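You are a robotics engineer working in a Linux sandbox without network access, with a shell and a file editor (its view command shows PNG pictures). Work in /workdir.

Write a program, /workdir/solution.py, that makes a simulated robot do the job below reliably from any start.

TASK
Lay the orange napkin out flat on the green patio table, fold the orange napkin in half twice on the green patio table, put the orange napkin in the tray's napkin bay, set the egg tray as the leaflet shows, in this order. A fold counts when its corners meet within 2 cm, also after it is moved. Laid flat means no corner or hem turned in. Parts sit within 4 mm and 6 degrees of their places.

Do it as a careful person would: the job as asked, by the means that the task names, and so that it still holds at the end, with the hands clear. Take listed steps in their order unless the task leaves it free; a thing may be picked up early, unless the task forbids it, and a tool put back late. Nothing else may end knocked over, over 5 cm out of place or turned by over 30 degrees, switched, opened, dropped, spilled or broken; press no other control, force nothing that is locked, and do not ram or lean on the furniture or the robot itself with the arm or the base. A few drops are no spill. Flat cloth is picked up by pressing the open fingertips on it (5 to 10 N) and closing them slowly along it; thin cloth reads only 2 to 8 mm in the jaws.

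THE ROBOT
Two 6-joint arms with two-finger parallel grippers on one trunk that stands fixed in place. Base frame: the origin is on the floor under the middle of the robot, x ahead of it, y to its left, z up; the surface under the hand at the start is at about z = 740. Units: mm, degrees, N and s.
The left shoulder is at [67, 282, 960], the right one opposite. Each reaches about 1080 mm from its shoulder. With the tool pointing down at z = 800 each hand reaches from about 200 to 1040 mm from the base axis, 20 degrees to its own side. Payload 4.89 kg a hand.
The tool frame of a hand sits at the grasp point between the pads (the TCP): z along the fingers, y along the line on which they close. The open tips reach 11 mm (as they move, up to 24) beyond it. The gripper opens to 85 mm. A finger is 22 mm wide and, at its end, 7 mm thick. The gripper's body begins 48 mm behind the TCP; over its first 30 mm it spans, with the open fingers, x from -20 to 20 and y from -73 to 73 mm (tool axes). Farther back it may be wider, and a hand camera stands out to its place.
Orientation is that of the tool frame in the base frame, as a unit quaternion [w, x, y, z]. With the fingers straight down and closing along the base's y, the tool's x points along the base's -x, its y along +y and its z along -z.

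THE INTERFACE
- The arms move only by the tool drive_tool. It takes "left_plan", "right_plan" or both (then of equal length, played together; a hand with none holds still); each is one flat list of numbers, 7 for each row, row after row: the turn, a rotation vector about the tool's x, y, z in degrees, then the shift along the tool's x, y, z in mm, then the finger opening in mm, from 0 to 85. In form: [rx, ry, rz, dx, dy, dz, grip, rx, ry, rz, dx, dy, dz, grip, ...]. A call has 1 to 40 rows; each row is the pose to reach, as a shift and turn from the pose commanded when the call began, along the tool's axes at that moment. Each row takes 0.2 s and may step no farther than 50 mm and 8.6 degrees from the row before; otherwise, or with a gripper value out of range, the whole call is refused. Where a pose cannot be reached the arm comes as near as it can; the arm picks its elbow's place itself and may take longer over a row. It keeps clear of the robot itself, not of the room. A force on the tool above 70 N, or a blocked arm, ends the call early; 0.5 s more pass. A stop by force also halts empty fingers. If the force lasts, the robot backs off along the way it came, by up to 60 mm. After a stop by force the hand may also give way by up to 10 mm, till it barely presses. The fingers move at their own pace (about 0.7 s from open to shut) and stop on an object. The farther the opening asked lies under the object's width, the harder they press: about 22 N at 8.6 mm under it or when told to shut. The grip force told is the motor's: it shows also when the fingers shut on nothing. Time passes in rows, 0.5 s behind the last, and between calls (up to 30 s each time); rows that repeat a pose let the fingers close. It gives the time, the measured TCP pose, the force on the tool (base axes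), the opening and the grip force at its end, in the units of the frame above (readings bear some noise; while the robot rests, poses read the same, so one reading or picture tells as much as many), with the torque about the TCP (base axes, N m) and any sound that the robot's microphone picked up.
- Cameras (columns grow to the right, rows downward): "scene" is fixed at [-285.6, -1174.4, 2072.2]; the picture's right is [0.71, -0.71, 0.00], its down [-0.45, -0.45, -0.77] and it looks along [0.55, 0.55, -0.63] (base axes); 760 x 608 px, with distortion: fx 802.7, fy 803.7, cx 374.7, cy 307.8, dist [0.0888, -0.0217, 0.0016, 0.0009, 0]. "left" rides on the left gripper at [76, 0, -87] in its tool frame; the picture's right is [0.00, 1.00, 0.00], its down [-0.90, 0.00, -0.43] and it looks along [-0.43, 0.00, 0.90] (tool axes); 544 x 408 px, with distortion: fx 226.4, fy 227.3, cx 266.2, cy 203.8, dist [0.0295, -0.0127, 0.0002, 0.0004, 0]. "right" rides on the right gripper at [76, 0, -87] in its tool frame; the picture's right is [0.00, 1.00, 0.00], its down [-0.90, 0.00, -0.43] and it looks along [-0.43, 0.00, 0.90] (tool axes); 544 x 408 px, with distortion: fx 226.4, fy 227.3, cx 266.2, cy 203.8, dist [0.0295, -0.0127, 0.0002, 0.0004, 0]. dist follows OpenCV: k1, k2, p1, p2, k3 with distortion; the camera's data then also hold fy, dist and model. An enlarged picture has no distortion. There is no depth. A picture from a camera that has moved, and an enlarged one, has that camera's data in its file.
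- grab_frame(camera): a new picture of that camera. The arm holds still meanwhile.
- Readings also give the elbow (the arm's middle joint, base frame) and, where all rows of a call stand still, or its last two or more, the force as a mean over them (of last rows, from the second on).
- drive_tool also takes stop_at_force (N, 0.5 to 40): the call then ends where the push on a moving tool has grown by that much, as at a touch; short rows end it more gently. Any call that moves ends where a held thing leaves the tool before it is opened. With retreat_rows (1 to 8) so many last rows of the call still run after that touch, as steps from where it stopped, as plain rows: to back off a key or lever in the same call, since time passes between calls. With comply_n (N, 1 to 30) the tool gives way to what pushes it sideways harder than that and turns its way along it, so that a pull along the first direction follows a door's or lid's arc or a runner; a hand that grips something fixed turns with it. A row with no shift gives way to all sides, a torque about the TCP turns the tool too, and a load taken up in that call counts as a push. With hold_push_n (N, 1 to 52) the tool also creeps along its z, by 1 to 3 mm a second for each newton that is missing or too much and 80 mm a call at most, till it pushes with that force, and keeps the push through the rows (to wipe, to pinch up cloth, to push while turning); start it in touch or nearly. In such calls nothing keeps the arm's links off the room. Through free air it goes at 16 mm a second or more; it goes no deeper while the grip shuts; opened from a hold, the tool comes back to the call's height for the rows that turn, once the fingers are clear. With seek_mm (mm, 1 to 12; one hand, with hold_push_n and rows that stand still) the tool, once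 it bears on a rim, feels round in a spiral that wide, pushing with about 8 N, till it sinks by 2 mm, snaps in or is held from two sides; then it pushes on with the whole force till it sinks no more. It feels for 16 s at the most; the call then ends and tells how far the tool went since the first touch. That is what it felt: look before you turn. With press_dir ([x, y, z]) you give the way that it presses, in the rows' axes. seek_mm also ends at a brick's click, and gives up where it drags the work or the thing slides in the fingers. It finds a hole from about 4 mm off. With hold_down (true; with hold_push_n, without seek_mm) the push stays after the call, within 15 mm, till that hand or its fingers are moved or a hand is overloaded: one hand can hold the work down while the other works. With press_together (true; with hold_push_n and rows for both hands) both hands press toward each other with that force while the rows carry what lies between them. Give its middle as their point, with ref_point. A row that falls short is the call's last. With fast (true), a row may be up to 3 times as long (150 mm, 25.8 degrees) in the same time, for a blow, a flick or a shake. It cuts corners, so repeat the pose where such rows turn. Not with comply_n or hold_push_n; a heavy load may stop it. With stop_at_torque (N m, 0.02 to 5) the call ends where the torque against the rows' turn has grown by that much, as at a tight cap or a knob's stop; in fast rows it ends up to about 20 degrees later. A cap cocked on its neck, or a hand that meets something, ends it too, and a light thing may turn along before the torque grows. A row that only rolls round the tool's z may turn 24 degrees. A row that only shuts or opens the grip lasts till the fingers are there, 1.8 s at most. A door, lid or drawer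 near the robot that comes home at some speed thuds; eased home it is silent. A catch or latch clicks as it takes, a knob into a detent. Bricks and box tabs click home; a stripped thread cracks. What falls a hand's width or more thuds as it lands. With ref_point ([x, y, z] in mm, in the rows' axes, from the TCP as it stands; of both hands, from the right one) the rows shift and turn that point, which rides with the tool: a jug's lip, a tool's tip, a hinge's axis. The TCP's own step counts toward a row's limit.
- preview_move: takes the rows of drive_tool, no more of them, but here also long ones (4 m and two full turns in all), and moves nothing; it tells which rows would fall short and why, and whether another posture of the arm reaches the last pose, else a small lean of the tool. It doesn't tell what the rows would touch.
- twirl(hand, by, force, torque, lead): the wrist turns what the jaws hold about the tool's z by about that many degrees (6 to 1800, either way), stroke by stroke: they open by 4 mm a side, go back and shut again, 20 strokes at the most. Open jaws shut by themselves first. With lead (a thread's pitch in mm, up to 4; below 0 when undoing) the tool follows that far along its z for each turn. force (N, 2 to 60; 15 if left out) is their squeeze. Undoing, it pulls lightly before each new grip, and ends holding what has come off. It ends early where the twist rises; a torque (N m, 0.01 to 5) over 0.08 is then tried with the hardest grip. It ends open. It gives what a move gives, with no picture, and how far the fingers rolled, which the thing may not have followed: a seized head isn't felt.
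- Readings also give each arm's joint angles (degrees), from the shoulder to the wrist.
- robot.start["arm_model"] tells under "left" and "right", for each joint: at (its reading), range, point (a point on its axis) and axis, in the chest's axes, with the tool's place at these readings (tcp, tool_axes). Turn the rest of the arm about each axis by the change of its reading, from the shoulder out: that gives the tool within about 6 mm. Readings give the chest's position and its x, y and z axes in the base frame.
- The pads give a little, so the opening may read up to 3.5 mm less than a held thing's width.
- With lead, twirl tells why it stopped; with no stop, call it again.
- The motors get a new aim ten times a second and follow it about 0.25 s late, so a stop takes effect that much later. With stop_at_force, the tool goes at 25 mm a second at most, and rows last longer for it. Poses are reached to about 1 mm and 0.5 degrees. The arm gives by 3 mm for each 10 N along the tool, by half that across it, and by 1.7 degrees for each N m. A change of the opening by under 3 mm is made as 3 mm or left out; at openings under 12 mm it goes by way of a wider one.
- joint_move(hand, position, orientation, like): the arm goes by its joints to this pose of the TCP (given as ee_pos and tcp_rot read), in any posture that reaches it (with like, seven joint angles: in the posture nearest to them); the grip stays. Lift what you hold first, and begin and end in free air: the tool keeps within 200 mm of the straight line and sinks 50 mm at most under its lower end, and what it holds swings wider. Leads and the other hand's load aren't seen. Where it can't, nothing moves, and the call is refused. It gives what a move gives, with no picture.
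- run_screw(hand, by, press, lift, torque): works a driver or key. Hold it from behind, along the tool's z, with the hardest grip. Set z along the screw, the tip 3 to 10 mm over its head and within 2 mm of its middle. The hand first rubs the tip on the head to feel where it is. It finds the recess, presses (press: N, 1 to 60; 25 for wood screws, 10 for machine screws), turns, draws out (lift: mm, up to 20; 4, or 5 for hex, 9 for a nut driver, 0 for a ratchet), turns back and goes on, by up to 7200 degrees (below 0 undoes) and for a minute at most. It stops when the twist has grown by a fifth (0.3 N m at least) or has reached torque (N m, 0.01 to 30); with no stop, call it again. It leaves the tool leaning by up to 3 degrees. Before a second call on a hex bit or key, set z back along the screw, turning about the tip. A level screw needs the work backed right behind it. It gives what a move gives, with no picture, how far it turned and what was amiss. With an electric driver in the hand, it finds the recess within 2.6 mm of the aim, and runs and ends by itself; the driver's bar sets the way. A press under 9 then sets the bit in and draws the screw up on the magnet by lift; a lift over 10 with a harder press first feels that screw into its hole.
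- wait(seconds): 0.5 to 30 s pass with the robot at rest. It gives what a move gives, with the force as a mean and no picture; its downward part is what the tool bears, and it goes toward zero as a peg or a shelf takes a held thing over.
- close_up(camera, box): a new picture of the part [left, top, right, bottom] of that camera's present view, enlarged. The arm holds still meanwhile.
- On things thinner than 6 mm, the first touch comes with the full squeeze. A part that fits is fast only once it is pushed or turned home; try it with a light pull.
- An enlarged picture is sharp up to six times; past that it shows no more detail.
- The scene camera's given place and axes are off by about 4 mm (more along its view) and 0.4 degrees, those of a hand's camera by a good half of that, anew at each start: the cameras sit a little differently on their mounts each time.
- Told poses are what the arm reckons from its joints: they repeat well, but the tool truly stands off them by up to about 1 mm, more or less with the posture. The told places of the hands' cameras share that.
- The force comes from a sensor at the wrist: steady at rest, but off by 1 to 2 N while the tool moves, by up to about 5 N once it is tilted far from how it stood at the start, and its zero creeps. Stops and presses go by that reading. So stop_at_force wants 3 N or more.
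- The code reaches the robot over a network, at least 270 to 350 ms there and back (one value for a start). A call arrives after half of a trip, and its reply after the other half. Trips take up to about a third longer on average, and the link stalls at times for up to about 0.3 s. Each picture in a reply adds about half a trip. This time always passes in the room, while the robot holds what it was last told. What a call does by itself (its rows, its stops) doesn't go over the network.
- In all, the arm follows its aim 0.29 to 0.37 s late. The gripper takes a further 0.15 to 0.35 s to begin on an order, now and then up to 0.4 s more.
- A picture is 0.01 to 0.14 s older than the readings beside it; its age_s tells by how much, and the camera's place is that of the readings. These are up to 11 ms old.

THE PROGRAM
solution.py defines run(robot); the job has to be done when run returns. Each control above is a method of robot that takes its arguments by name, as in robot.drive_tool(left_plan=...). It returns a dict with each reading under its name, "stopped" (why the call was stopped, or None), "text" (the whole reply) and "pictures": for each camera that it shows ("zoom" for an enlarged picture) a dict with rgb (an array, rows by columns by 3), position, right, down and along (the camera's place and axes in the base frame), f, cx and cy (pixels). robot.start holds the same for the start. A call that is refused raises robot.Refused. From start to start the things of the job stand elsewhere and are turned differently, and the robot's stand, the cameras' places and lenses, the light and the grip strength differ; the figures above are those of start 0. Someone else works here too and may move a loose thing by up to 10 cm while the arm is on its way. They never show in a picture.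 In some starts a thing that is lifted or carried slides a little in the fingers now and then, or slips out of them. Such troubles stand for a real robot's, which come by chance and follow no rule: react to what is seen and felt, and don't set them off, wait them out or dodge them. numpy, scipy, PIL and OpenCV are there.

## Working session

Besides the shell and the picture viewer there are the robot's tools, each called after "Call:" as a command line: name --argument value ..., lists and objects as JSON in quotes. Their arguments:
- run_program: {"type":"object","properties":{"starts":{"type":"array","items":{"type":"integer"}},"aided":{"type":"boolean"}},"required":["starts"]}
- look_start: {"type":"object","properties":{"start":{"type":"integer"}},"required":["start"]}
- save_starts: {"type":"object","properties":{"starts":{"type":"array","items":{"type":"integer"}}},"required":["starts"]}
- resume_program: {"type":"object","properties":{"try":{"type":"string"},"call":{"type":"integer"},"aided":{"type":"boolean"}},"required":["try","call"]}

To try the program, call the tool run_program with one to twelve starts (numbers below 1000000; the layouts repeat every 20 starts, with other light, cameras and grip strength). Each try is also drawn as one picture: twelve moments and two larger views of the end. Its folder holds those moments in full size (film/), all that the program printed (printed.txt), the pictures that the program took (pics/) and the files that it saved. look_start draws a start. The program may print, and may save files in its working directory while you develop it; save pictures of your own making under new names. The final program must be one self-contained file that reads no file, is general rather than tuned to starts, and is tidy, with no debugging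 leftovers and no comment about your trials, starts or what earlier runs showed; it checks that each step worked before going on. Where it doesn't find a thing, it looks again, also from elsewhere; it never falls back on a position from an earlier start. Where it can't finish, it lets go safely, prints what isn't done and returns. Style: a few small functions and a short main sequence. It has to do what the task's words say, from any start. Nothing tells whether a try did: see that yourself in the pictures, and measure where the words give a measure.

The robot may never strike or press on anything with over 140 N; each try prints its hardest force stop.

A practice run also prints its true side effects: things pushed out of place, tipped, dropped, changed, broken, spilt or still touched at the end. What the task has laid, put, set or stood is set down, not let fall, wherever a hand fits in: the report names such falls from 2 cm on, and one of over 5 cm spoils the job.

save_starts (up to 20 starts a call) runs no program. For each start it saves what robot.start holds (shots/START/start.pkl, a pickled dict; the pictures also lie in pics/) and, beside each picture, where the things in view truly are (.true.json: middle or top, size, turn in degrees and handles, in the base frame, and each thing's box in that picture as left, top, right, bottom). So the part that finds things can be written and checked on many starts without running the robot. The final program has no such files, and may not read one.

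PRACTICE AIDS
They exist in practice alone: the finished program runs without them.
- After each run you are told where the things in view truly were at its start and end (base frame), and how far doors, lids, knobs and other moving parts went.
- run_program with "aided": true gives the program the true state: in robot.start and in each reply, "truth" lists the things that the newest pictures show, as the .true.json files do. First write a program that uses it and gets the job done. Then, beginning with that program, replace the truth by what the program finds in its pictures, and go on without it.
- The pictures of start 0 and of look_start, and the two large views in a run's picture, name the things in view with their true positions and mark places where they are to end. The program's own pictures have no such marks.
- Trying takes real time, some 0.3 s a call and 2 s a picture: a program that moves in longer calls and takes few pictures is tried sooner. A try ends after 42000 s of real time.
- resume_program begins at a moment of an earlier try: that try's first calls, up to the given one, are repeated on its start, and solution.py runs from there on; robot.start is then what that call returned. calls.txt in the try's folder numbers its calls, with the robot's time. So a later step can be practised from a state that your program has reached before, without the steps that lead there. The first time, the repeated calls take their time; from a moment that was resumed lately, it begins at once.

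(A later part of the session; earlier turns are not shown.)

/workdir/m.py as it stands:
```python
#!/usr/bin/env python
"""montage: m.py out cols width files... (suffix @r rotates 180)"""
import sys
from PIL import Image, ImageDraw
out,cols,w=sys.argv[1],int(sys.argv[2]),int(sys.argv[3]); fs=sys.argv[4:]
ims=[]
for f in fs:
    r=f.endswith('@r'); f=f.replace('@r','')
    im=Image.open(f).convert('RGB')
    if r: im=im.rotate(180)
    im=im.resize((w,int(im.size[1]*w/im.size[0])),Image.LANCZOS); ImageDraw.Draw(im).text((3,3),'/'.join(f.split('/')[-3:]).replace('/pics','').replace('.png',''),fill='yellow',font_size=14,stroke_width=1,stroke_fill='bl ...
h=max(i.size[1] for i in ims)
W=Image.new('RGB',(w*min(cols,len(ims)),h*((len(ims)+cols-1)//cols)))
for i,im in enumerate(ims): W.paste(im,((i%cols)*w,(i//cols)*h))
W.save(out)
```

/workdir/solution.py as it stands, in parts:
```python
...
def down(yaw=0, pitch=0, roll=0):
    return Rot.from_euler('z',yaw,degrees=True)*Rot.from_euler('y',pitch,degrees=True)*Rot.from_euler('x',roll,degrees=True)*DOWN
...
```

Call:
run_program --starts '[13,6,0]' --aided true

```text
start 13: the program ran to its end; ended at 50 s after 21 calls; force stops 0; side effects: none; picture: runs/005_start13/film.png
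truly, at the start (base frame, mm): orange napkin middle [619.0, -37.0, 760.0], its own corners [[587.0, 0.0, 741.0], [530.0, -61.0, 741.0], [699.0, -73.0, 751.0], [718.0, 34.0, 751.0]], 23% lying open; green patio table top [730.0, -80.0, 740.0], turned -90.0 degrees; tray's napkin bay top [649.0, 258.0, 746.0], turned -90.0 degrees; egg cup middle [728.0, -580.0, 762.0], turned -74.0 degrees; boiled egg middle [793.0, -312.0, 768.0], turned -133.0 degrees; egg cup middle [782.0, -493.0, 762.0], turned 68.0 degrees; boiled egg middle [644.0, -397.0, 768.0], turned 132.0 degrees; salt pot middle [688.0, -221.0, 767.0], turned 74.0 degrees; pepper pot middle [509.0, -591.0, 767.0], turned 98.0 degrees; honey pot middle [551.0, -443.0, 762.0], turned -13.0 degrees; honey pot lid middle [643.0, -483.0, 756.0], turned 18.0 degrees; egg tray middle [588.0, 258.0, 753.0], turned -90.0 degrees; leaflet middle [945.0, -349.0, 873.0], turned -90.0 degrees
truly, at the end (base frame, mm): orange napkin middle [668.0, -16.0, 747.0], its own corners [[530.0, 112.0, 741.0], [726.0, 125.0, 741.0], [631.0, -46.0, 745.0], [573.0, -135.0, 741.0]], 61% lying open; green patio table top [730.0, -80.0, 740.0], turned -90.0 degrees; tray's napkin bay top [649.0, 258.0, 746.0], turned -90.0 degrees; egg cup middle [728.0, -580.0, 762.0], turned -74.0 degrees; boiled egg middle [793.0, -312.0, 768.0], turned -133.0 degrees; egg cup middle [782.0, -493.0, 762.0], turned 68.0 degrees; boiled egg middle [644.0, -397.0, 768.0], turned 132.0 degrees; salt pot middle [688.0, -221.0, 767.0], turned 74.0 degrees; pepper pot middle [509.0, -591.0, 767.0], turned 98.0 degrees; honey pot middle [551.0, -443.0, 762.0], turned -13.0 degrees; honey pot lid middle [643.0, -483.0, 756.0], turned 18.0 degrees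; egg tray middle [588.0, 258.0, 753.0], turned -90.0 degrees

start 6: the program crashed; ended at 9 s after 7 calls; force stops 0; side effects: none; picture: runs/005_start6/film.png
truly, at the start (base frame, mm): orange napkin middle [834.0, -14.0, 760.0], its own corners [[801.0, 9.0, 741.0], [784.0, -101.0, 741.0], [921.0, -27.0, 741.0], [938.0, 55.0, 741.0]], 25% lying open; green patio table top [880.0, -80.0, 740.0], turned -90.0 degrees; tray's napkin bay top [799.0, 258.0, 746.0], turned -90.0 degrees; egg cup middle [704.0, -330.0, 762.0], turned -99.0 degrees; boiled egg middle [809.0, -227.0, 768.0], turned -131.0 degrees; egg cup middle [605.0, -270.0, 762.0], turned 107.0 degrees; boiled egg middle [853.0, -513.0, 768.0], turned -166.0 degrees; salt pot middle [578.0, -551.0, 767.0], turned 155.0 degrees; pepper pot middle [923.0, -189.0, 767.0], turned 147.0 degrees; honey pot middle [767.0, -527.0, 762.0], turned 144.0 degrees; honey pot lid middle [701.0, -237.0, 756.0], turned 3.0 degrees; egg tray middle [738.0, 258.0, 753.0], turned -90.0 degrees; divider board middle [685.0, -813.0, 776.0], turned -90.0 degrees
truly, at the end (base frame, mm): orange napkin middle [834.0, -14.0, 760.0], its own corners [[801.0, 9.0, 741.0], [784.0, -101.0, 741.0], [921.0, -27.0, 741.0], [938.0, 55.0, 741.0]], 25% lying open; green patio table top [880.0, -80.0, 740.0], turned -90.0 degrees; tray's napkin bay top [799.0, 258.0, 746.0], turned -90.0 degrees; egg cup middle [704.0, -330.0, 762.0], turned -99.0 degrees; boiled egg middle [809.0, -227.0, 768.0], turned -131.0 degrees; egg cup middle [605.0, -270.0, 762.0], turned 107.0 degrees; boiled egg middle [853.0, -513.0, 768.0], turned -166.0 degrees; salt pot middle [578.0, -551.0, 767.0], turned 155.0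 degrees; pepper pot middle [923.0, -189.0, 767.0], turned 147.0 degrees; honey pot middle [767.0, -527.0, 762.0], turned 144.0 degrees; honey pot lid middle [701.0, -237.0, 756.0], turned 3.0 degrees; egg tray middle [738.0, 258.0, 753.0], turned -90.0 degrees; leaflet middle [1102.0, -317.0, 873.0], turned -97.0 degrees
Traceback (most recent call last):
  File "solution.py", line 92, in run
    u=unit((C[i]-N)[:2]); pinch(b,{L:(C[i,:2]-8*u,u)})
                          ~~~~~^^^^^^^^^^^^^^^^^^^^^^^
  File "solution.py", line 68, in pinch
    b.go(h,[*p,758],step=5,stop_at_force=3.5)
    ~~~~^^^^^^^^^^^^^^^^^^^^^^^^^^^^^^^^^^^^^
  File "solution.py", line 41, in go
    def go(s,h,p=None,R=None,g=None,**kw): return s.path([{h:(p,R,g)}],**kw)
                                                  ~~~~~~^^^^^^^^^^^^^^^^^^^^
  File "solution.py", line 32, in path
    return s.play(seq,**kw)
           ~~~~~~^^^^^^^^^^
  File "solution.py", line 36, in play
    s.last=s.r.drive_tool(**{h+'_plan':s.rows(h,seq[h][i:i+40]) for h in hands},**kw)
           ~~~~~~~~~~~~~~^^^^^^^^^^^^^^^^^^^^^^^^^^^^^^^^^^^^^^^^^^^^^^^^^^^^^^^^^^^^
Refused: row 1 steps farther than a row can; nothing moved

start 0: the program ran to its end; ended at 47 s after 21 calls; force stops 0; side effects: none; picture: runs/005_start0/film.png
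truly, at the start (base frame, mm): orange napkin middle [758.0, 88.0, 759.0], its own corners [[736.0, 119.0, 741.0], [662.0, 52.0, 741.0], [827.0, 41.0, 743.0], [822.0, 161.0, 741.0]], 24% lying open; green patio table top [830.0, 20.0, 740.0], turned -90.0 degrees; tray's napkin bay top [749.0, 358.0, 746.0], turned -90.0 degrees; egg cup middle [898.0, -261.0, 762.0], turned 42.0 degrees; boiled egg middle [829.0, -152.0, 768.0], turned 159.0 degrees; egg cup middle [566.0, -128.0, 762.0], turned 35.0 degrees; boiled egg middle [707.0, -256.0, 768.0], turned -109.0 degrees; salt pot middle [631.0, -278.0, 767.0], turned 36.0 degrees; pepper pot middle [705.0, -164.0, 767.0], turned -84.0 degrees; honey pot middle [526.0, -371.0, 762.0], turned -28.0 degrees; honey pot lid middle [703.0, -458.0, 756.0], turned -135.0 degrees; egg tray middle [688.0, 358.0, 753.0], turned -90.0 degrees
truly, at the end (base frame, mm): orange napkin middle [728.0, 28.0, 748.0], its own corners [[531.0, 54.0, 741.0], [795.0, 209.0, 756.0], [731.0, -73.0, 741.0], [727.0, 7.0, 741.0]], 55% lying open; green patio table top [830.0, 20.0, 740.0], turned -90.0 degrees; tray's napkin bay top [749.0, 358.0, 746.0], turned -90.0 degrees; egg cup middle [898.0, -261.0, 762.0], turned 42.0 degrees; boiled egg middle [829.0, -152.0, 768.0], turned 159.0 degrees; egg cup middle [566.0, -128.0, 762.0], turned 35.0 degrees; boiled egg middle [707.0, -256.0, 768.0], turned -109.0 degrees; salt pot middle [631.0, -278.0, 767.0], turned 36.0 degrees; pepper pot middle [705.0, -164.0, 767.0], turned -84.0 degrees; honey pot middle [526.0, -371.0, 762.0], turned -28.0 degrees; honey pot lid middle [703.0, -458.0, 756.0], turned -135.0 degrees; egg tray middle [688.0, 358.0, 753.0], turned -90.0 degrees
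```

```bash
cd /workdir; cat runs/005_start13/log.txt runs/005_start0/log.txt runs/005_start6/log.txt; F=""; for s in 13 0; do F="$F $(ls runs/005_start$s/pics/*.png | grep -v 000_ | grep -e zoom -e scene| tr '\n' ' ')"; done; ./m.py v/a.png 5 400 $F
```

```text
stopped: stopped in row 4 (left hand): the force on the tool changed by as much as was asked; the c
t=16.7 left p=[537.6 -59.2 767.2] F=[1.1, -0.2, 6.7] w=6.5 gf=4.7
napkin [[661.0, 108.0, 741.0], [591.0, 160.0, 784.0], [622.0, 17.0, 747.0], [729.0, 14.0, 751.0]] 0.2 809.0
stopped: stopped in row 4 (right hand): the force on the tool changed by as much as was asked; the 
t=29.4 right p=[626.2  24.9 765.5] F=[0.7, 0.2, 6.6] w=1.7 gf=27.5
t=34.3 left p=[ 454.7   59.9 1109.6] F=[0.3, 0.5, 0.6] w=2.0 gf=34.6 t=34.3 right p=[ 456.3 -130.9 1108.2] F=[0.8, 0.4, -0.2] w=1.7 gf=27.6
stopped: stopped in row 6 (left hand): the force on the tool changed by as much as was asked; the c
t=36.4 left p=[ 454.5   76.6 1109.4] F=[-0.9, -1.1, 0.5] w=2.0 gf=34.9 t=36.4 right p=[ 456.  -147.3 1107.9] F=[0.2, 1.7, 0.0] w=1.7 gf=28.0
span 215.91004890357198
napkin [[431.0, 93.0, 919.0], [429.0, 64.0, 1082.0], [434.0, -90.0, 1004.0], [499.0, -145.0, 940.0]] 0.11 1102.0
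t=42.4 left p=[685.9  73.2 773.3] F=[0.1, -0.3, 1.4] w=2.0 gf=34.6 t=42.4 right p=[ 685.9 -142.7  773. ] F=[-0.1, 0.7, 1.4] w=1.7 gf=27.6
napkin [[530.0, 112.0, 741.0], [726.0, 125.0, 741.0], [631.0, -46.0, 745.0], [573.0, -135.0, 741.0]] 0.61 773.0
0.0 48.9
stopped: stopped in row 4 (left hand): the force on the tool changed by as much as was asked; the c
t=13.6 left p=[669.4  55.3 766.3] F=[1.2, 1.2, 7.8] w=1.5 gf=15.0
napkin [[768.0, 194.0, 741.0], [717.0, 322.0, 791.0], [780.0, 77.0, 741.0], [838.0, 160.0, 741.0]] 0.25 804.0
stopped: stopped in row 4 (right hand): the force on the tool changed by as much as was asked; the 
t=26.1 right p=[780.5  85.9 765.8] F=[0.4, 0.0, 7.3] w=1.9 gf=21.9
t=30.9 left p=[ 555.6  167.  1109.3] F=[0.2, -0.1, 0.0] w=1.5 gf=14.8 t=30.9 right p=[ 554.8  -35.6 1107.5] F=[0.6, -0.3, 0.2] w=1.9 gf=21.7
stopped: stopped in row 5 (right hand): the force on the tool changed by as much as was asked; the 
t=32.7 left p=[ 555.7  181.  1109.5] F=[0.0, -1.9, -0.1] w=1.5 gf=15.6 t=32.7 right p=[ 554.8  -50.5 1108.8] F=[0.1, 1.9, 0.4] w=1.9 gf=21.8
span 223.50280775835094
napkin [[564.0, 81.0, 814.0], [527.0, 216.0, 1079.0], [550.0, -48.0, 1013.0], [603.0, 3.0, 944.0]] 0.14 1100.0
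t=38.7 left p=[786.4 176.3 773.1] F=[-0.1, -0.8, 0.2] w=1.5 gf=15.7 t=38.7 right p=[784.1 -47.3 771.1] F=[-0.2, 1.2, 1.8] w=1.9 gf=22.2
napkin [[531.0, 54.0, 741.0], [795.0, 209.0, 756.0], [731.0, -73.0, 741.0], [727.0, 7.0, 741.0]] 0.55 779.0
0.0 45.8
```

View /workdir/v/a.png

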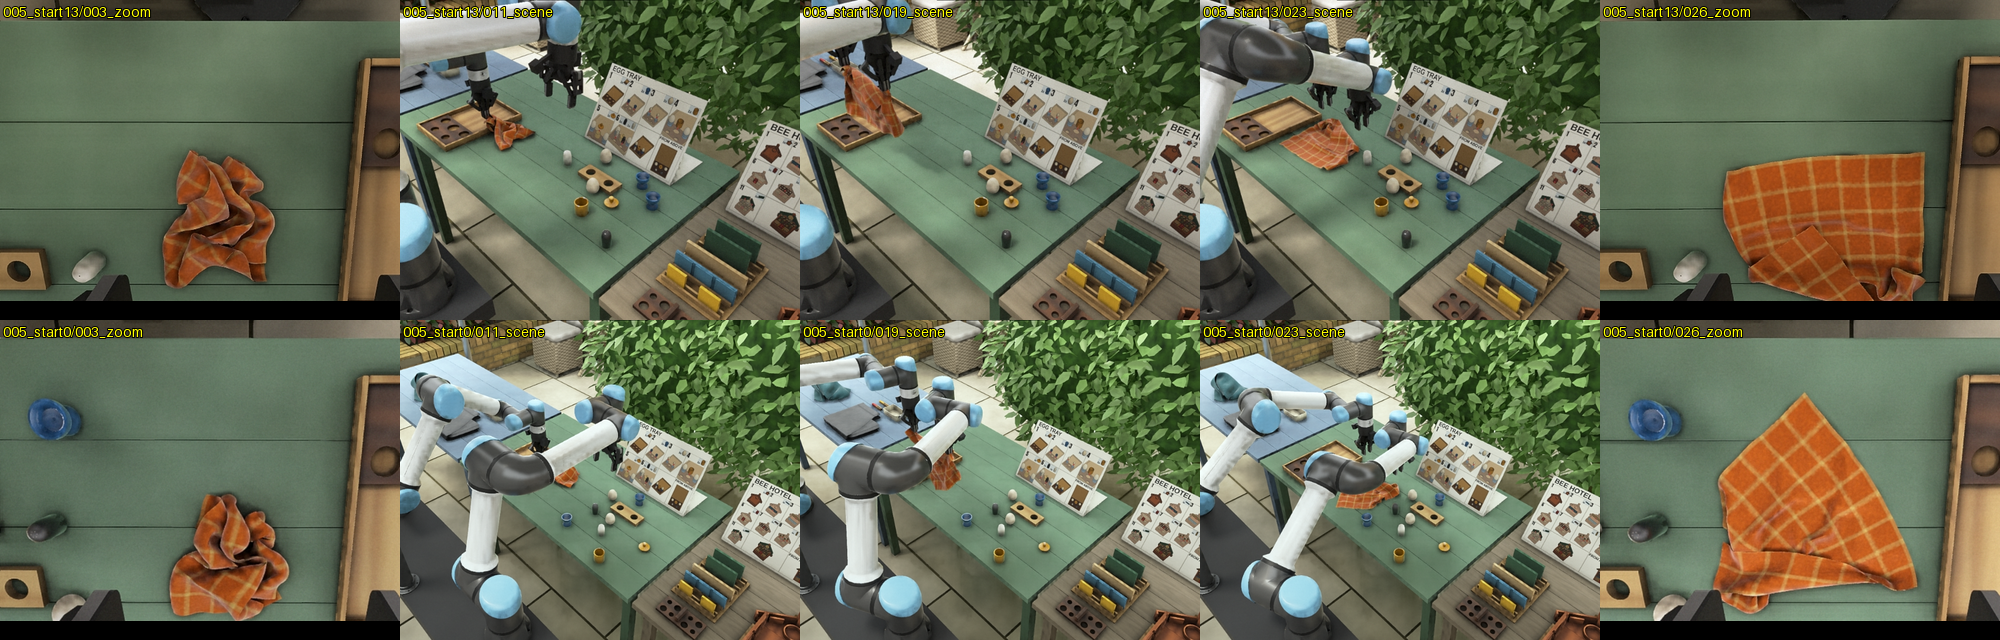

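```bash
cd /workdir
mkdir -p src; cat > src/a_base.py <<'E'
"""Lay the napkin flat, fold it twice, put it in the tray's bay and set the egg tray."""
import itertools
import math

import cv2
import numpy as np
from scipy.optimize import least_squares
from scipy.spatial.transform import Rotation

LEFT, RIGHT = "left", "right"
HANDS = (LEFT, RIGHT)
SIDE = {LEFT: 1, RIGHT: -1}
OTHER = {LEFT: RIGHT, RIGHT: LEFT}
TABLE_Z = 740.0
OPEN = 85.0
UP = np.array([0.0, 0.0, 1.0])


class Unfinished(Exception):
    """A step of the job could not be done."""


# ---------------------------------------------------------------- geometry

def unit(v):
    return np.asarray(v, float) / max(np.linalg.norm(v), 1e-9)


def heading(v):
    return math.degrees(math.atan2(v[1], v[0]))


def direction(degrees):
    return np.array([math.cos(math.radians(degrees)), math.sin(math.radians(degrees))])


def across(v):
    return np.array([-v[1], v[0]])


def at(xy, z):
    return np.array([xy[0], xy[1], z], float)


def dist(a, b):
    return float(np.linalg.norm(np.asarray(a, float)[:2] - np.asarray(b, float)[:2]))


def tool(yaw=0.0, pitch=0.0, roll=0.0):
    """Fingers down. At yaw 0 they close along y, the camera is on the robot's side and pitch leans the tips to it."""
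    return Rotation.from_euler("ZYX", [yaw, pitch, roll], degrees=True) * Rotation.from_quat([0, 1, 0, 0])


def closing_yaw(line, near):
    """The yaw nearest to `near` at which the fingers close along `line`."""
    return (heading(line) - near) % 180 - 90 + near


def tip_length(opening):
    """How far the fingertips stand beyond the TCP."""
    return math.sqrt(57.15 ** 2 - (opening / 2 - 5.5) ** 2) - 32.5


def arm_base(hand):
    return np.array([60.0, 420.0 * SIDE[hand], 960.0])


def spare_reach(hand, position, rotation=None):
    """By how many mm the arm could stretch beyond this pose."""
    fingers = -UP if rotation is None else rotation.apply(UP)
    wrist = np.asarray(position, float) - 242 * fingers - arm_base(hand)
    radius = max(np.linalg.norm(wrist[:2]), 140.0)
    out = at(direction(heading(wrist) + SIDE[hand] * math.degrees(math.asin(130 / radius))), 0)
    forward = unit(np.cross(fingers, np.cross(out, UP)))
    return 812 - math.hypot((wrist - 100 * forward) @ out, (wrist - 100 * forward)[2])


# ---------------------------------------------------------------- motion

class Arms:
    """Moves the hands through poses in the base frame and keeps the newest readings."""

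    def __init__(self, robot):
        self.robot = robot
        self.reading = robot.start
        self.grip = {h: 0.0 if self.reading[h + "_grasp_force"] > 3 else min(OPEN, self.width(h)) for h in HANDS}

    def position(self, hand):
        return np.array(self.reading[hand + "_ee_pos"], float)

    def rotation(self, hand):
        return Rotation.from_quat(np.roll(self.reading[hand + "_tcp_rot"], -1))

    def width(self, hand):
        return self.reading[hand + "_width"]

    def force(self, hand):
        return np.array(self.reading[hand + "_contact_force"], float)

    def move(self, *stops, step=45.0, rest=0, **options):
        """Go through stops {hand: (position, rotation, grip)}, None keeping a value. Tells why it stopped early."""
        hands = [h for h in HANDS if any(h in stop for stop in stops)]
        now = {h: (self.position(h), self.rotation(h), self.grip[h]) for h in hands}
        rows = {h: [] for h in hands}
        for stop in stops:
            aim = {h: [old if new is None else new for new, old in zip(stop.get(h, now[h]), now[h])] for h in hands}
            turn = {h: self._turn(now[h][1], aim[h][1]) for h in hands}
            count = math.ceil(max(max(np.linalg.norm(aim[h][0] - now[h][0]) / step, turn[h][1] / 7.5, 1) for h in hands))
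            for h, k in itertools.product(hands, range(1, count + 1)):
                a = k / count
                rows[h].append((now[h][0] + a * (aim[h][0] - now[h][0]), turn[h][0](a), now[h][2] + a * (aim[h][2] - now[h][2])))
            now = aim
        return self.play({h: r + r[-1:] * rest for h, r in rows.items()}, **options)

    @staticmethod
    def _turn(start, end):
        """A blend of two orientations whose yaw never passes the wrist's end stop, and its length in degrees."""
        def split(rotation):
            lean = Rotation.align_vectors([rotation.apply(UP)], [-UP])[0]
            return np.array([*lean.as_rotvec(degrees=True)[:2], heading(-(lean.inv() * rotation).apply([1, 0, 0]))])
        a, b = split(start), split(end)

        def blend(t):
            x, y, yaw = a + t * (b - a)
            return Rotation.from_rotvec([x, y, 0], degrees=True) * tool(yaw)
        steps = [(blend(t / 8).inv() * blend((t + 1) / 8)).magnitude() for t in range(8)]
        return blend, math.degrees(8 * max(steps))

    def play(self, rows, **options):
        """Drive the rows {hand: [(position, rotation, grip), ...]} as they are."""
        for first in range(0, len(next(iter(rows.values()))), 40):
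            plans = {}
            for hand, poses in rows.items():
                origin, back = self.position(hand), self.rotation(hand).inv()
                if first and np.linalg.norm(poses[first - 1][0] - origin) > 4:
                    return "fell short"
                plans[hand + "_plan"] = [float(v) for p, r, g in poses[first:first + 40]
                                         for v in (*(back * r).as_rotvec(degrees=True), *back.apply(p - origin), np.clip(g, 0, OPEN))]
            self.reading = self.robot.drive_tool(**plans, **options)
            for hand in rows:
                self.grip[hand] = plans[hand + "_plan"][-1]
            if self.reading["stopped"]:
                return self.reading["stopped"]
        return None

    def go(self, hand, position=None, rotation=None, grip=None, **options):
        return self.move({hand: (position, rotation, grip)}, **options)

    def picture(self, hand, points=None):
        """A picture from a hand's camera, enlarged round the points if any are given."""
        if points is None:
            return self.robot.grab_frame(camera=hand)["pictures"][hand]
        view = self.camera(hand)
        size = np.array(view["rgb"].shape[1::-1])
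        pixels = project(view, points)
        low, high = np.clip(pixels.min(0), 0, size - 20), np.clip(pixels.max(0), 20, size)
        return self.robot.close_up(camera=hand, box=[int(v) for v in (*low, *np.maximum(high, low + 20))])["pictures"]["zoom"]

    def camera(self, hand, position=None, rotation=None):
        """The data of a hand's camera with the tool at this pose, or where it is now."""
        start = self.robot.start
        if not hasattr(self, "mount"):
            self.mount = {h: mount_of(start, h) for h in HANDS}
        position = self.position(hand) if position is None else position
        rotation = self.rotation(hand) if rotation is None else rotation
        view = {key: rotation.apply(self.mount[hand][key]) for key in ("position", "right", "down", "along")}
        return {**self.mount[hand], **view, "position": position + view["position"]}


# ---------------------------------------------------------------- pictures

def mount_of(reading, hand):
    """A hand camera's data in the frame of its tool."""
    view = reading["pictures"][hand]
    back = Rotation.from_quat(np.roll(reading[hand + "_tcp_rot"], -1)).inv()
    axes = {key: back.apply(np.array(view[key])) for key in ("right", "down", "along")}
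    return {**view, **axes, "position": back.apply(view["position"] - np.array(reading[hand + "_ee_pos"]))}


def project(view, points):
    """The pixels at which points of the base frame show."""
    offset = np.asarray(points, float) - view["position"]
    depth = np.maximum(offset @ view["along"], 1.0)
    x, y = np.clip(offset @ view["right"] / depth, -1.7, 1.7), np.clip(offset @ view["down"] / depth, -1.7, 1.7)
    if view.get("dist") is not None:
        k1, k2, p1, p2, k3 = view["dist"]
        r = x * x + y * y
        gain = 1 + r * (k1 + r * (k2 + r * k3))
        x, y = x * gain + 2 * p1 * x * y + p2 * (r + 2 * x * x), y * gain + p1 * (r + 2 * y * y) + 2 * p2 * x * y
    return np.stack([view["f"] * x + view["cx"], view.get("fy", view["f"]) * y + view["cy"]], -1)


class Map:
    """A picture laid onto a level plane: rows run along x, columns along y."""

    def __init__(self, view, low, high, z=TABLE_Z, cell=1.0):
        self.low, self.cell = np.array(low[:2], float), cell
        self.xy = np.stack(np.meshgrid(*(np.arange(low[i], high[i], cell) for i in (0, 1)), indexing="ij"), -1)
        pixels = project(view, np.dstack([self.xy, np.full(self.xy.shape[:2], z)])).astype(np.float32)
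        self.rgb = cv2.remap(view["rgb"], pixels, None, cv2.INTER_LINEAR).astype(np.float32)
        self.seen = ((pixels > 1) & (pixels < np.array(view["rgb"].shape[1::-1]) - 2)).all(-1)

    def outline(self, mask):
        contours = cv2.findContours(mask.astype(np.uint8), cv2.RETR_EXTERNAL, cv2.CHAIN_APPROX_NONE)[0]
        return self.low + self.cell * max(contours, key=cv2.contourArea)[:, 0, ::-1]


def ratio(rgb, a, b):
    """The logarithm of one colour channel over another."""
    return np.log((rgb[..., a] + 4.0) / (rgb[..., b] + 4.0))


def morph(mask, operation, size):
    disc = cv2.getStructuringElement(cv2.MORPH_ELLIPSE, (size, size))
    return cv2.morphologyEx(mask.astype(np.uint8), operation, disc) > 0


def best_blob(mask, weight):
    """The connected piece of the mask that gathers the most weight, or None."""
    count, labels = cv2.connectedComponents(mask.astype(np.uint8))
    sums = np.bincount(labels.ravel(), (weight * mask).ravel(), count)
    return labels == sums.argmax() if sums.max() > 0 else None


def look_pose(arms, hand, target, height, yaw=0.0):
    """A pose in reach from which the camera has the target in the part of its view that the fingers leave free."""
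    arms.camera(hand)
    mount = arms.mount[hand]
    free = unit(mount["along"] - 0.3 * mount["down"])
    upright = tool(yaw, math.degrees(math.atan2(-free[0], free[2])))
    for pull in range(0, 400, 20):
        eye = at(target[:2] + pull * unit(arm_base(hand)[:2] - target[:2]), target[2] + height)
        rotation = Rotation.align_vectors([unit(target - eye)], [upright.apply(free)])[0] * upright
        position = eye - rotation.apply(mount["position"])
        if spare_reach(hand, position, rotation) > 20:
            break
    return position, rotation, OPEN


def park_pose(hand):
    return np.array([430.0, 480.0 * SIDE[hand], 1060.0]), tool(), OPEN


def box_points(low, high, z=TABLE_Z):
    return np.array([[x, y, z] for x in (low[0], high[0]) for y in (low[1], high[1])])
E
cat > src/c_cloth.py <<'E'


# ---------------------------------------------------------------- the napkin

NAPKIN = 300.0
BITE = 26.0
CORNER_INSET = 15.0


def napkin_outline(view, site):
    """The outline of the napkin on the table's plane, anticlockwise, or None."""
    plan = Map(view, (site.front - 60, site.lane - 330), (site.front + 520, site.lane + 330))
    red = ratio(cv2.GaussianBlur(plan.rgb, (0, 0), 0.8), 0, 1)
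    orange = (red > 0.55) & (plan.rgb[..., 0] > 70) & plan.seen
    mask = (red > 0.12) & plan.seen & morph(morph(orange, cv2.MORPH_OPEN, 5), cv2.MORPH_DILATE, 31)
    blob = best_blob(morph(mask & ~site.on_tray(plan.xy, 8), cv2.MORPH_OPEN, 3), orange)
    if blob is None or blob.sum() < 6000:
        return None
    outline = plan.outline(blob)
    return outline if cv2.contourArea(outline.astype(np.float32), True) > 0 else outline[::-1]


def see_napkin(arms, site):
    """Look down on the napkin's part of the table, with the other hand's camera if the first shows nothing."""
    low, high = np.array([site.front - 25, site.lane - 240]), np.array([site.front + 450, site.lane + 220])
    first = LEFT if site.lane > -20 else RIGHT
    for hand in (first, OTHER[first]):
        arms.move({hand: look_pose(arms, hand, at((low + high) / 2, TABLE_Z), 520), OTHER[hand]: park_pose(OTHER[hand])})
        outline = napkin_outline(arms.picture(hand, box_points(low, high)), site)
        if outline is not None:
            return outline
    raise Unfinished("the napkin is not to be seen")


def polygon(outline):
    """The outline's corners, without those at which it hardly bends."""
    points = cv2.approxPolyDP(outline.astype(np.float32), 4.0, True)[:, 0].astype(float)
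    while len(points) > 4:
        bends = np.abs(turning(points))
        if bends.min() > 20:
            break
        points = np.delete(points, bends.argmin(), 0)
    return points


def turning(points):
    edges = np.roll(points, -1, 0) - points
    angles = np.degrees(np.arctan2(edges[:, 1], edges[:, 0]))
    return (angles - np.roll(angles, 1) + 180) % 360 - 180


def rectangle(outline):
    """The corners of the smallest rectangle round the outline, anticlockwise."""
    box = cv2.boxPoints(cv2.minAreaRect(outline.astype(np.float32))).astype(float)
    return box if turning(box)[0] > 0 else box[::-1]


def lies_flat(outline):
    points = polygon(outline)
    if len(points) != 4:
        return False
    sides = np.linalg.norm(np.roll(points, -1, 0) - points, axis=1)
    area = cv2.contourArea(outline.astype(np.float32))
    return sides.min() > NAPKIN - 12 and area > 0.96 * NAPKIN ** 2 and np.abs(turning(points) - 90).max() < 5


def outward(line):
    """The outward normal of an anticlockwise edge."""
    return -across(unit(line))


def choose_grips(outline, trailing):
    """Two places to pinch, {hand: (point on the edge, outward normal)}: the ends of a hem if one shows, else two tips."""
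    points = polygon(outline)
    count, bends = len(points), turning(points)
    edges = np.roll(points, -1, 0) - points
    lengths = np.linalg.norm(edges, axis=1)
    square = np.exp(-((bends - 90) / 20) ** 2) * np.minimum(1, np.minimum(lengths, np.roll(lengths, 1)) / 60)
    if trailing:
        square += 1.0 * np.exp(-(points[:, 0] - points[:, 0].min()) / 30)
    options = []
    for i, j in itertools.permutations(range(count), 2):
        span = dist(points[i], points[j])
        if j == (i + 1) % count and 175 < span < NAPKIN + 15:
            along = unit(edges[i])
            spots = [(nearest(outline, points[k] + s * (CORNER_INSET if bends[k] > 65 else 30) * along), outward(along))
                     for k, s in ((i, 1), (j, -1))]
            options.append((1 + square[i] + square[j] + 2 * span / NAPKIN, spots))
        elif i < j and span > 120 and min(bends[i], bends[j]) > 0:
            spots = [(points[k], unit(outward(edges[k]) + outward(edges[k - 1]))) for k in (i, j)]
            options.append((0.5 * (square[i] + square[j]) + min(span, 200) / 50 - 3.5 - max(span - NAPKIN, 0) / 100, spots))
    return [dict(zip(hands, spots)) for _, spots in sorted(options, key=lambda option: -option[0])
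            for hands in (HANDS, HANDS[::-1]) if can_pinch(dict(zip(hands, spots)))]


def nearest(outline, point):
    return outline[np.linalg.norm(outline - point, axis=1).argmin()]


def can_pinch(grips):
    return (grips[LEFT][0][1] > grips[RIGHT][0][1] - 90
            and all(spare_reach(hand, at(point, 830)) > 8 for hand, (point, _) in grips.items()))


def pinch_yaws(grips):
    """Yaws that close along the normals with the cameras turned away from each other, as far as the wrists allow."""
    yaws = {}
    for hand, (point, normal) in grips.items():
        away = grips[OTHER[hand]][0] - point if len(grips) > 1 else direction(0)
        yaws[hand] = closing_yaw(normal, np.clip(heading(away), -62, 62) if abs(heading(away)) < 150 else -62 * SIDE[hand])
    return yaws


def pinch(arms, grips, yaws, opening=36.0, bite=BITE):
    """Press one fingertip on the cloth, `bite` inside its edge, and draw the other up to it."""
    def over(hand, width, z):
        point, normal = grips[hand]
        return at(point - (bite - width / 2) * normal, z), tool(yaws[hand]), width
    floor = TABLE_Z + tip_length(opening)
    arms.move({h: over(h, opening, floor + 110) for h in grips}, {h: over(h, opening, floor + 7) for h in grips})
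    for hand in grips:
        arms.go(hand, *over(hand, opening, floor - 6), step=4, stop_at_force=3.5)
    widths = [*np.linspace(opening, 0, 9)[1:], 0]
    arms.play({h: [over(h, w, arms.position(h)[2]) for w in widths] for h in grips}, hold_push_n=7)


def lift_and_stretch(arms, site, yaws):
    """Hang the napkin between the hands and draw it taut. Gives a function for the hands' poses, or None if a hand is empty."""
    line = arms.position(LEFT) - arms.position(RIGHT)
    turned = {h: closing_yaw([1, 0], yaws[h] + 90 - heading(line) % 360) for h in HANDS}
    span = np.linalg.norm(line[:2])
    if span < 240:
        turned = {h: -90 * SIDE[h] for h in HANDS}
    turned = {h: (turned[h] + 180) % 360 - 180 for h in HANDS}

    def poses(x, z, width, grip=None):
        middle = site.lane - max(width - 290, 0) / 2
        return {h: (np.array([x, middle + SIDE[h] * width / 2, z]), tool(turned[h]), grip) for h in HANDS}
    x, z = site.front + 90, 1090
    arms.move({h: (arms.position(h) + 70 * UP, None, None) for h in HANDS}, poses(x, z, span - 5), step=35)
    if not arms.move(poses(x, z, 420), step=5, stop_at_force=3):
        return None
    span = dist(arms.position(LEFT), arms.position(RIGHT)) - 8
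    return lambda x, z, grip=None: poses(x, z, span, grip)


def drag_out(arms, site, poses):
    """Draw the hanging napkin over the table's front edge onto its top, and let go."""
    front, end = site.front, site.front + 305
    low = TABLE_Z + tip_length(0)
    arms.move(poses(front - 55, 1080), poses(front - 55, 960), poses(front + 20, 840), poses(end - 60, 800), poses(end, low + 6), step=28)
    arms.move(poses(end, low + 6, 30), poses(end + 30, low + 12), poses(end + 40, low + 90), step=30)


def flatten(arms, site):
    trailing = False
    for _ in range(8):
        outline = see_napkin(arms, site)
        if lies_flat(outline):
            return outline
        grips = choose_grips(outline, trailing)[0]
        yaws = pinch_yaws(grips)
        pinch(arms, grips, yaws)
        poses = lift_and_stretch(arms, site, yaws)
        if poses is None:
            raise Unfinished("missed")
        drag_out(arms, site, poses)
        trailing = True
    raise Unfinished("the napkin does not lie flat")
E
cat > src/dev.py <<'E'


# ================= DEV
import time as _t, pickle as _pk
_LOG = open('log.txt', 'a')
def log(*a): print(*a, file=_LOG, flush=True)
def truth(rep, name): return [t for t in rep.get('truth', []) if t['name'] == name]
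def rnd(v, n=0): return np.round(np.array(v, float), n).tolist() if n else np.round(np.array(v, float)).astype(int).tolist()
class Spy:
    def __init__(s, r): s.r = r; s.start = r.start; s.Refused = r.Refused; s.n = 0; s.t0 = _t.time(); s.last_truth = r.start
    def __getattr__(s, name):
        def call(**kw):
            rep = getattr(s.r, name)(**kw); s.n += 1
            import sys
            f = sys._getframe(1); names = []
            while f and len(names) < 2:
                if f.f_code.co_name not in ('play', 'move', 'go', 'picture', 'wrap', '<lambda>'): names.append(f.f_code.co_name)
                f = f.f_back
            if 'time' in rep:
                hs = [h for h in HANDS if h + '_plan' in kw] or HANDS
                log(f"#{s.n} {names[0]} t={rep['time']} r={_t.time()-s.t0:.0f}", *[f"{h[0].upper()}{rnd(rep[h+'_ee_pos'],1)} F{rnd(rep[h+'_contact_force'],1)} w{rep[h+'_width']} g{rep[h+'_grasp_force']}" for h in hs], ('STOP ' + rep['stopped'][:100].replace('the force on the tool changed by as much as was asked','touch').split('; the comm')[0].split('; the c')[0]) if rep['stopped'] else '',
                    *[l[:200] for l in rep['text'].split('\n') if not any(l.startswith(k) for k in ('time', 'left_', 'right_', 'chest', 'left joints', 'right joints', 'stopped'))])
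            else:
                nap = truth(rep, 'orange napkin'); s.last_truth = rep
                log(f"#{s.n} {names[0]} {name}", *([rnd(nap[0]['own_corners']), nap[0]['lies_open'], nap[0]['top_z']] if nap else []))
                for k, p in rep['pictures'].items():
                    d = {a: b for a, b in p.items() if a != 'rgb'}; d['truth'] = rep.get('truth'); d['who'] = names; d['cam'] = kw.get('camera')
                    d['png'] = cv2.imencode('.png', np.ascontiguousarray(p['rgb'][..., ::-1]))[1].tobytes()
                    _pk.dump(d, open(f'v{s.n:03d}.pkl', 'wb'))
            return rep
        return call
E
cat > e4.py <<'E'
class Site:
    def __init__(s,T): s.T=T; s.front=T[0]-355; s.lane=T[1]+45
    def on_tray(s,xy,m): return (np.abs(xy-(s.T[:2]+[-142,338]))<np.array([173+m,112+m])).all(-1)
_cg=choose_grips
def choose_grips(o,t):
    r=_cg(o,t); log('poly',rnd(polygon(o)),rnd(turning(polygon(o))),'area',round(cv2.contourArea(o.astype(np.float32))/9e4,3),'grips',{h:(rnd(p),round(heading(n))) for h,(p,n) in r[0].items()}); return r
def run(robot):
    robot=Spy(robot); arms=Arms(robot)
    T=np.array(truth(robot.start,'green patio table')[0]['top']); site=Site(T)
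    arms.move({LEFT:(np.array([540,330,1170.]),tool(),OPEN),RIGHT:look_pose(arms,RIGHT,T+[-130,-320,0],520)})
    arms.picture(LEFT); arms.picture(RIGHT); arms.picture(RIGHT,box_points(T+[-370,-600,0],T+[120,-40,0]))
    arms.go(LEFT,*look_pose(arms,LEFT,T+[-245,338,15],260)); arms.picture(LEFT,box_points(T+[-330,210,0],T+[-160,466,0],760))
    o=flatten(arms,site); log('flat',rnd(polygon(o)),cv2.contourArea(o.astype(np.float32))/9e4)
E
cat > mk.sh <<'E'
#!/bin/bash
# mk.sh [experiment.py]: build solution.py; with an experiment the dev hooks are appended
cd /workdir; if [ -z "$1" ]; then cat src/[a-z]_*.py > solution.py; else cat src/[a-z]_*.py src/dev.py $1 > solution.py; fi; python -m py_compile solution.py; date
E
chmod +x mk.sh; ./mk.sh e4.py; cat > t1.py <<'E'
exec(open('solution.py').read())
import pickle
class R: pass
r=R(); r.start=pickle.load(open('shots/6/start.pkl','rb'))
a=Arms(r)
print(a.camera(LEFT)['position'], r.start['pictures']['left']['position'])
for h in HANDS:
    p,R_,_=look_pose(a,h,np.array([740,-40,740.]),520); print(p,R_.apply(UP),a.camera(h,p,R_)['position'],spare_reach(h,p,R_),project(a.camera(h,p,R_),[[500,-40,740],[740,-40,740],[975,-40,740]]))
print(spare_reach(LEFT,[661.4,318.4,1016.4]),812-math.hypot(math.hypot(554.7-60,20),298.3), spare_reach(LEFT,[757.9,117.7,920.1],tool(0,20)), 812-math.sqrt(425**2+392**2+2*425*392*math.cos(math.radians(41.2))))
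print(closing_yaw([1,0],-60),closing_yaw([0,1],10),closing_yaw([1,0],60),a._turn(tool(-120),tool(120))[1])
E
python t1.py; rm -f log.txt
```

```text
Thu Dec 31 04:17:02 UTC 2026
[ 476.8   95.4 1166.1] [ 476.8   95.4 1166.1]
[ 587.70487738  104.07048136 1199.83547062] [ 0.27048121 -0.28695742 -0.91896428] [ 491.51497606  128.09281031 1260.        ] 32.26641849594898 [[257.96989931   8.94163686]
 [266.21291238 135.44809992]
 [270.78776269 205.03323651]]
[ 608.17253301 -147.80329006 1196.91394129] [ 0.24537199  0.22172596 -0.94373205] [ 513.03469464 -166.83355299 1260.        ] 23.106402387497724 [[272.25832663   2.98793321]
 [266.18769205 135.44806887]
 [262.86724246 208.1643859 ]]
54.81549551365913 233.97666137084047 -121.99929231301098 47.15122563734519
-90.0 0.0 90.0 240.00000000000009
```

```bash
cd /workdir; sed -i 's/forward = unit(np.cross(fingers, np.cross(out, UP)))/forward = unit(np.cross(np.cross(out, UP), fingers))/' src/a_base.py; ./mk.sh e4.py; python t1.py; rm -f log.txt
```

```text
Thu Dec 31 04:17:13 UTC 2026
[ 476.8   95.4 1166.1] [ 476.8   95.4 1166.1]
[ 718.87139446   15.34668001 1175.2504639 ] [ 0.03419716 -0.12713436 -0.99129582] [ 640.60599042   27.23712412 1260.        ] 31.59351383943772 [[264.54842835  -7.23127876]
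 [266.21291238 135.44809992]
 [267.2859892  224.06457539]]
[ 729.96090054  -79.73899933 1174.30835383] [ 0.01225691  0.0914408  -0.99573508] [ 652.70565179  -88.78213577 1260.        ] 38.83998278772026 [[267.18177749  -7.55273684]
 [266.18769205 135.44806887]
 [265.59337514 225.65269207]]
233.23771186628403 233.97666137084047 46.6109508898254 47.15122563734519
-90.0 0.0 90.0 240.00000000000009
```

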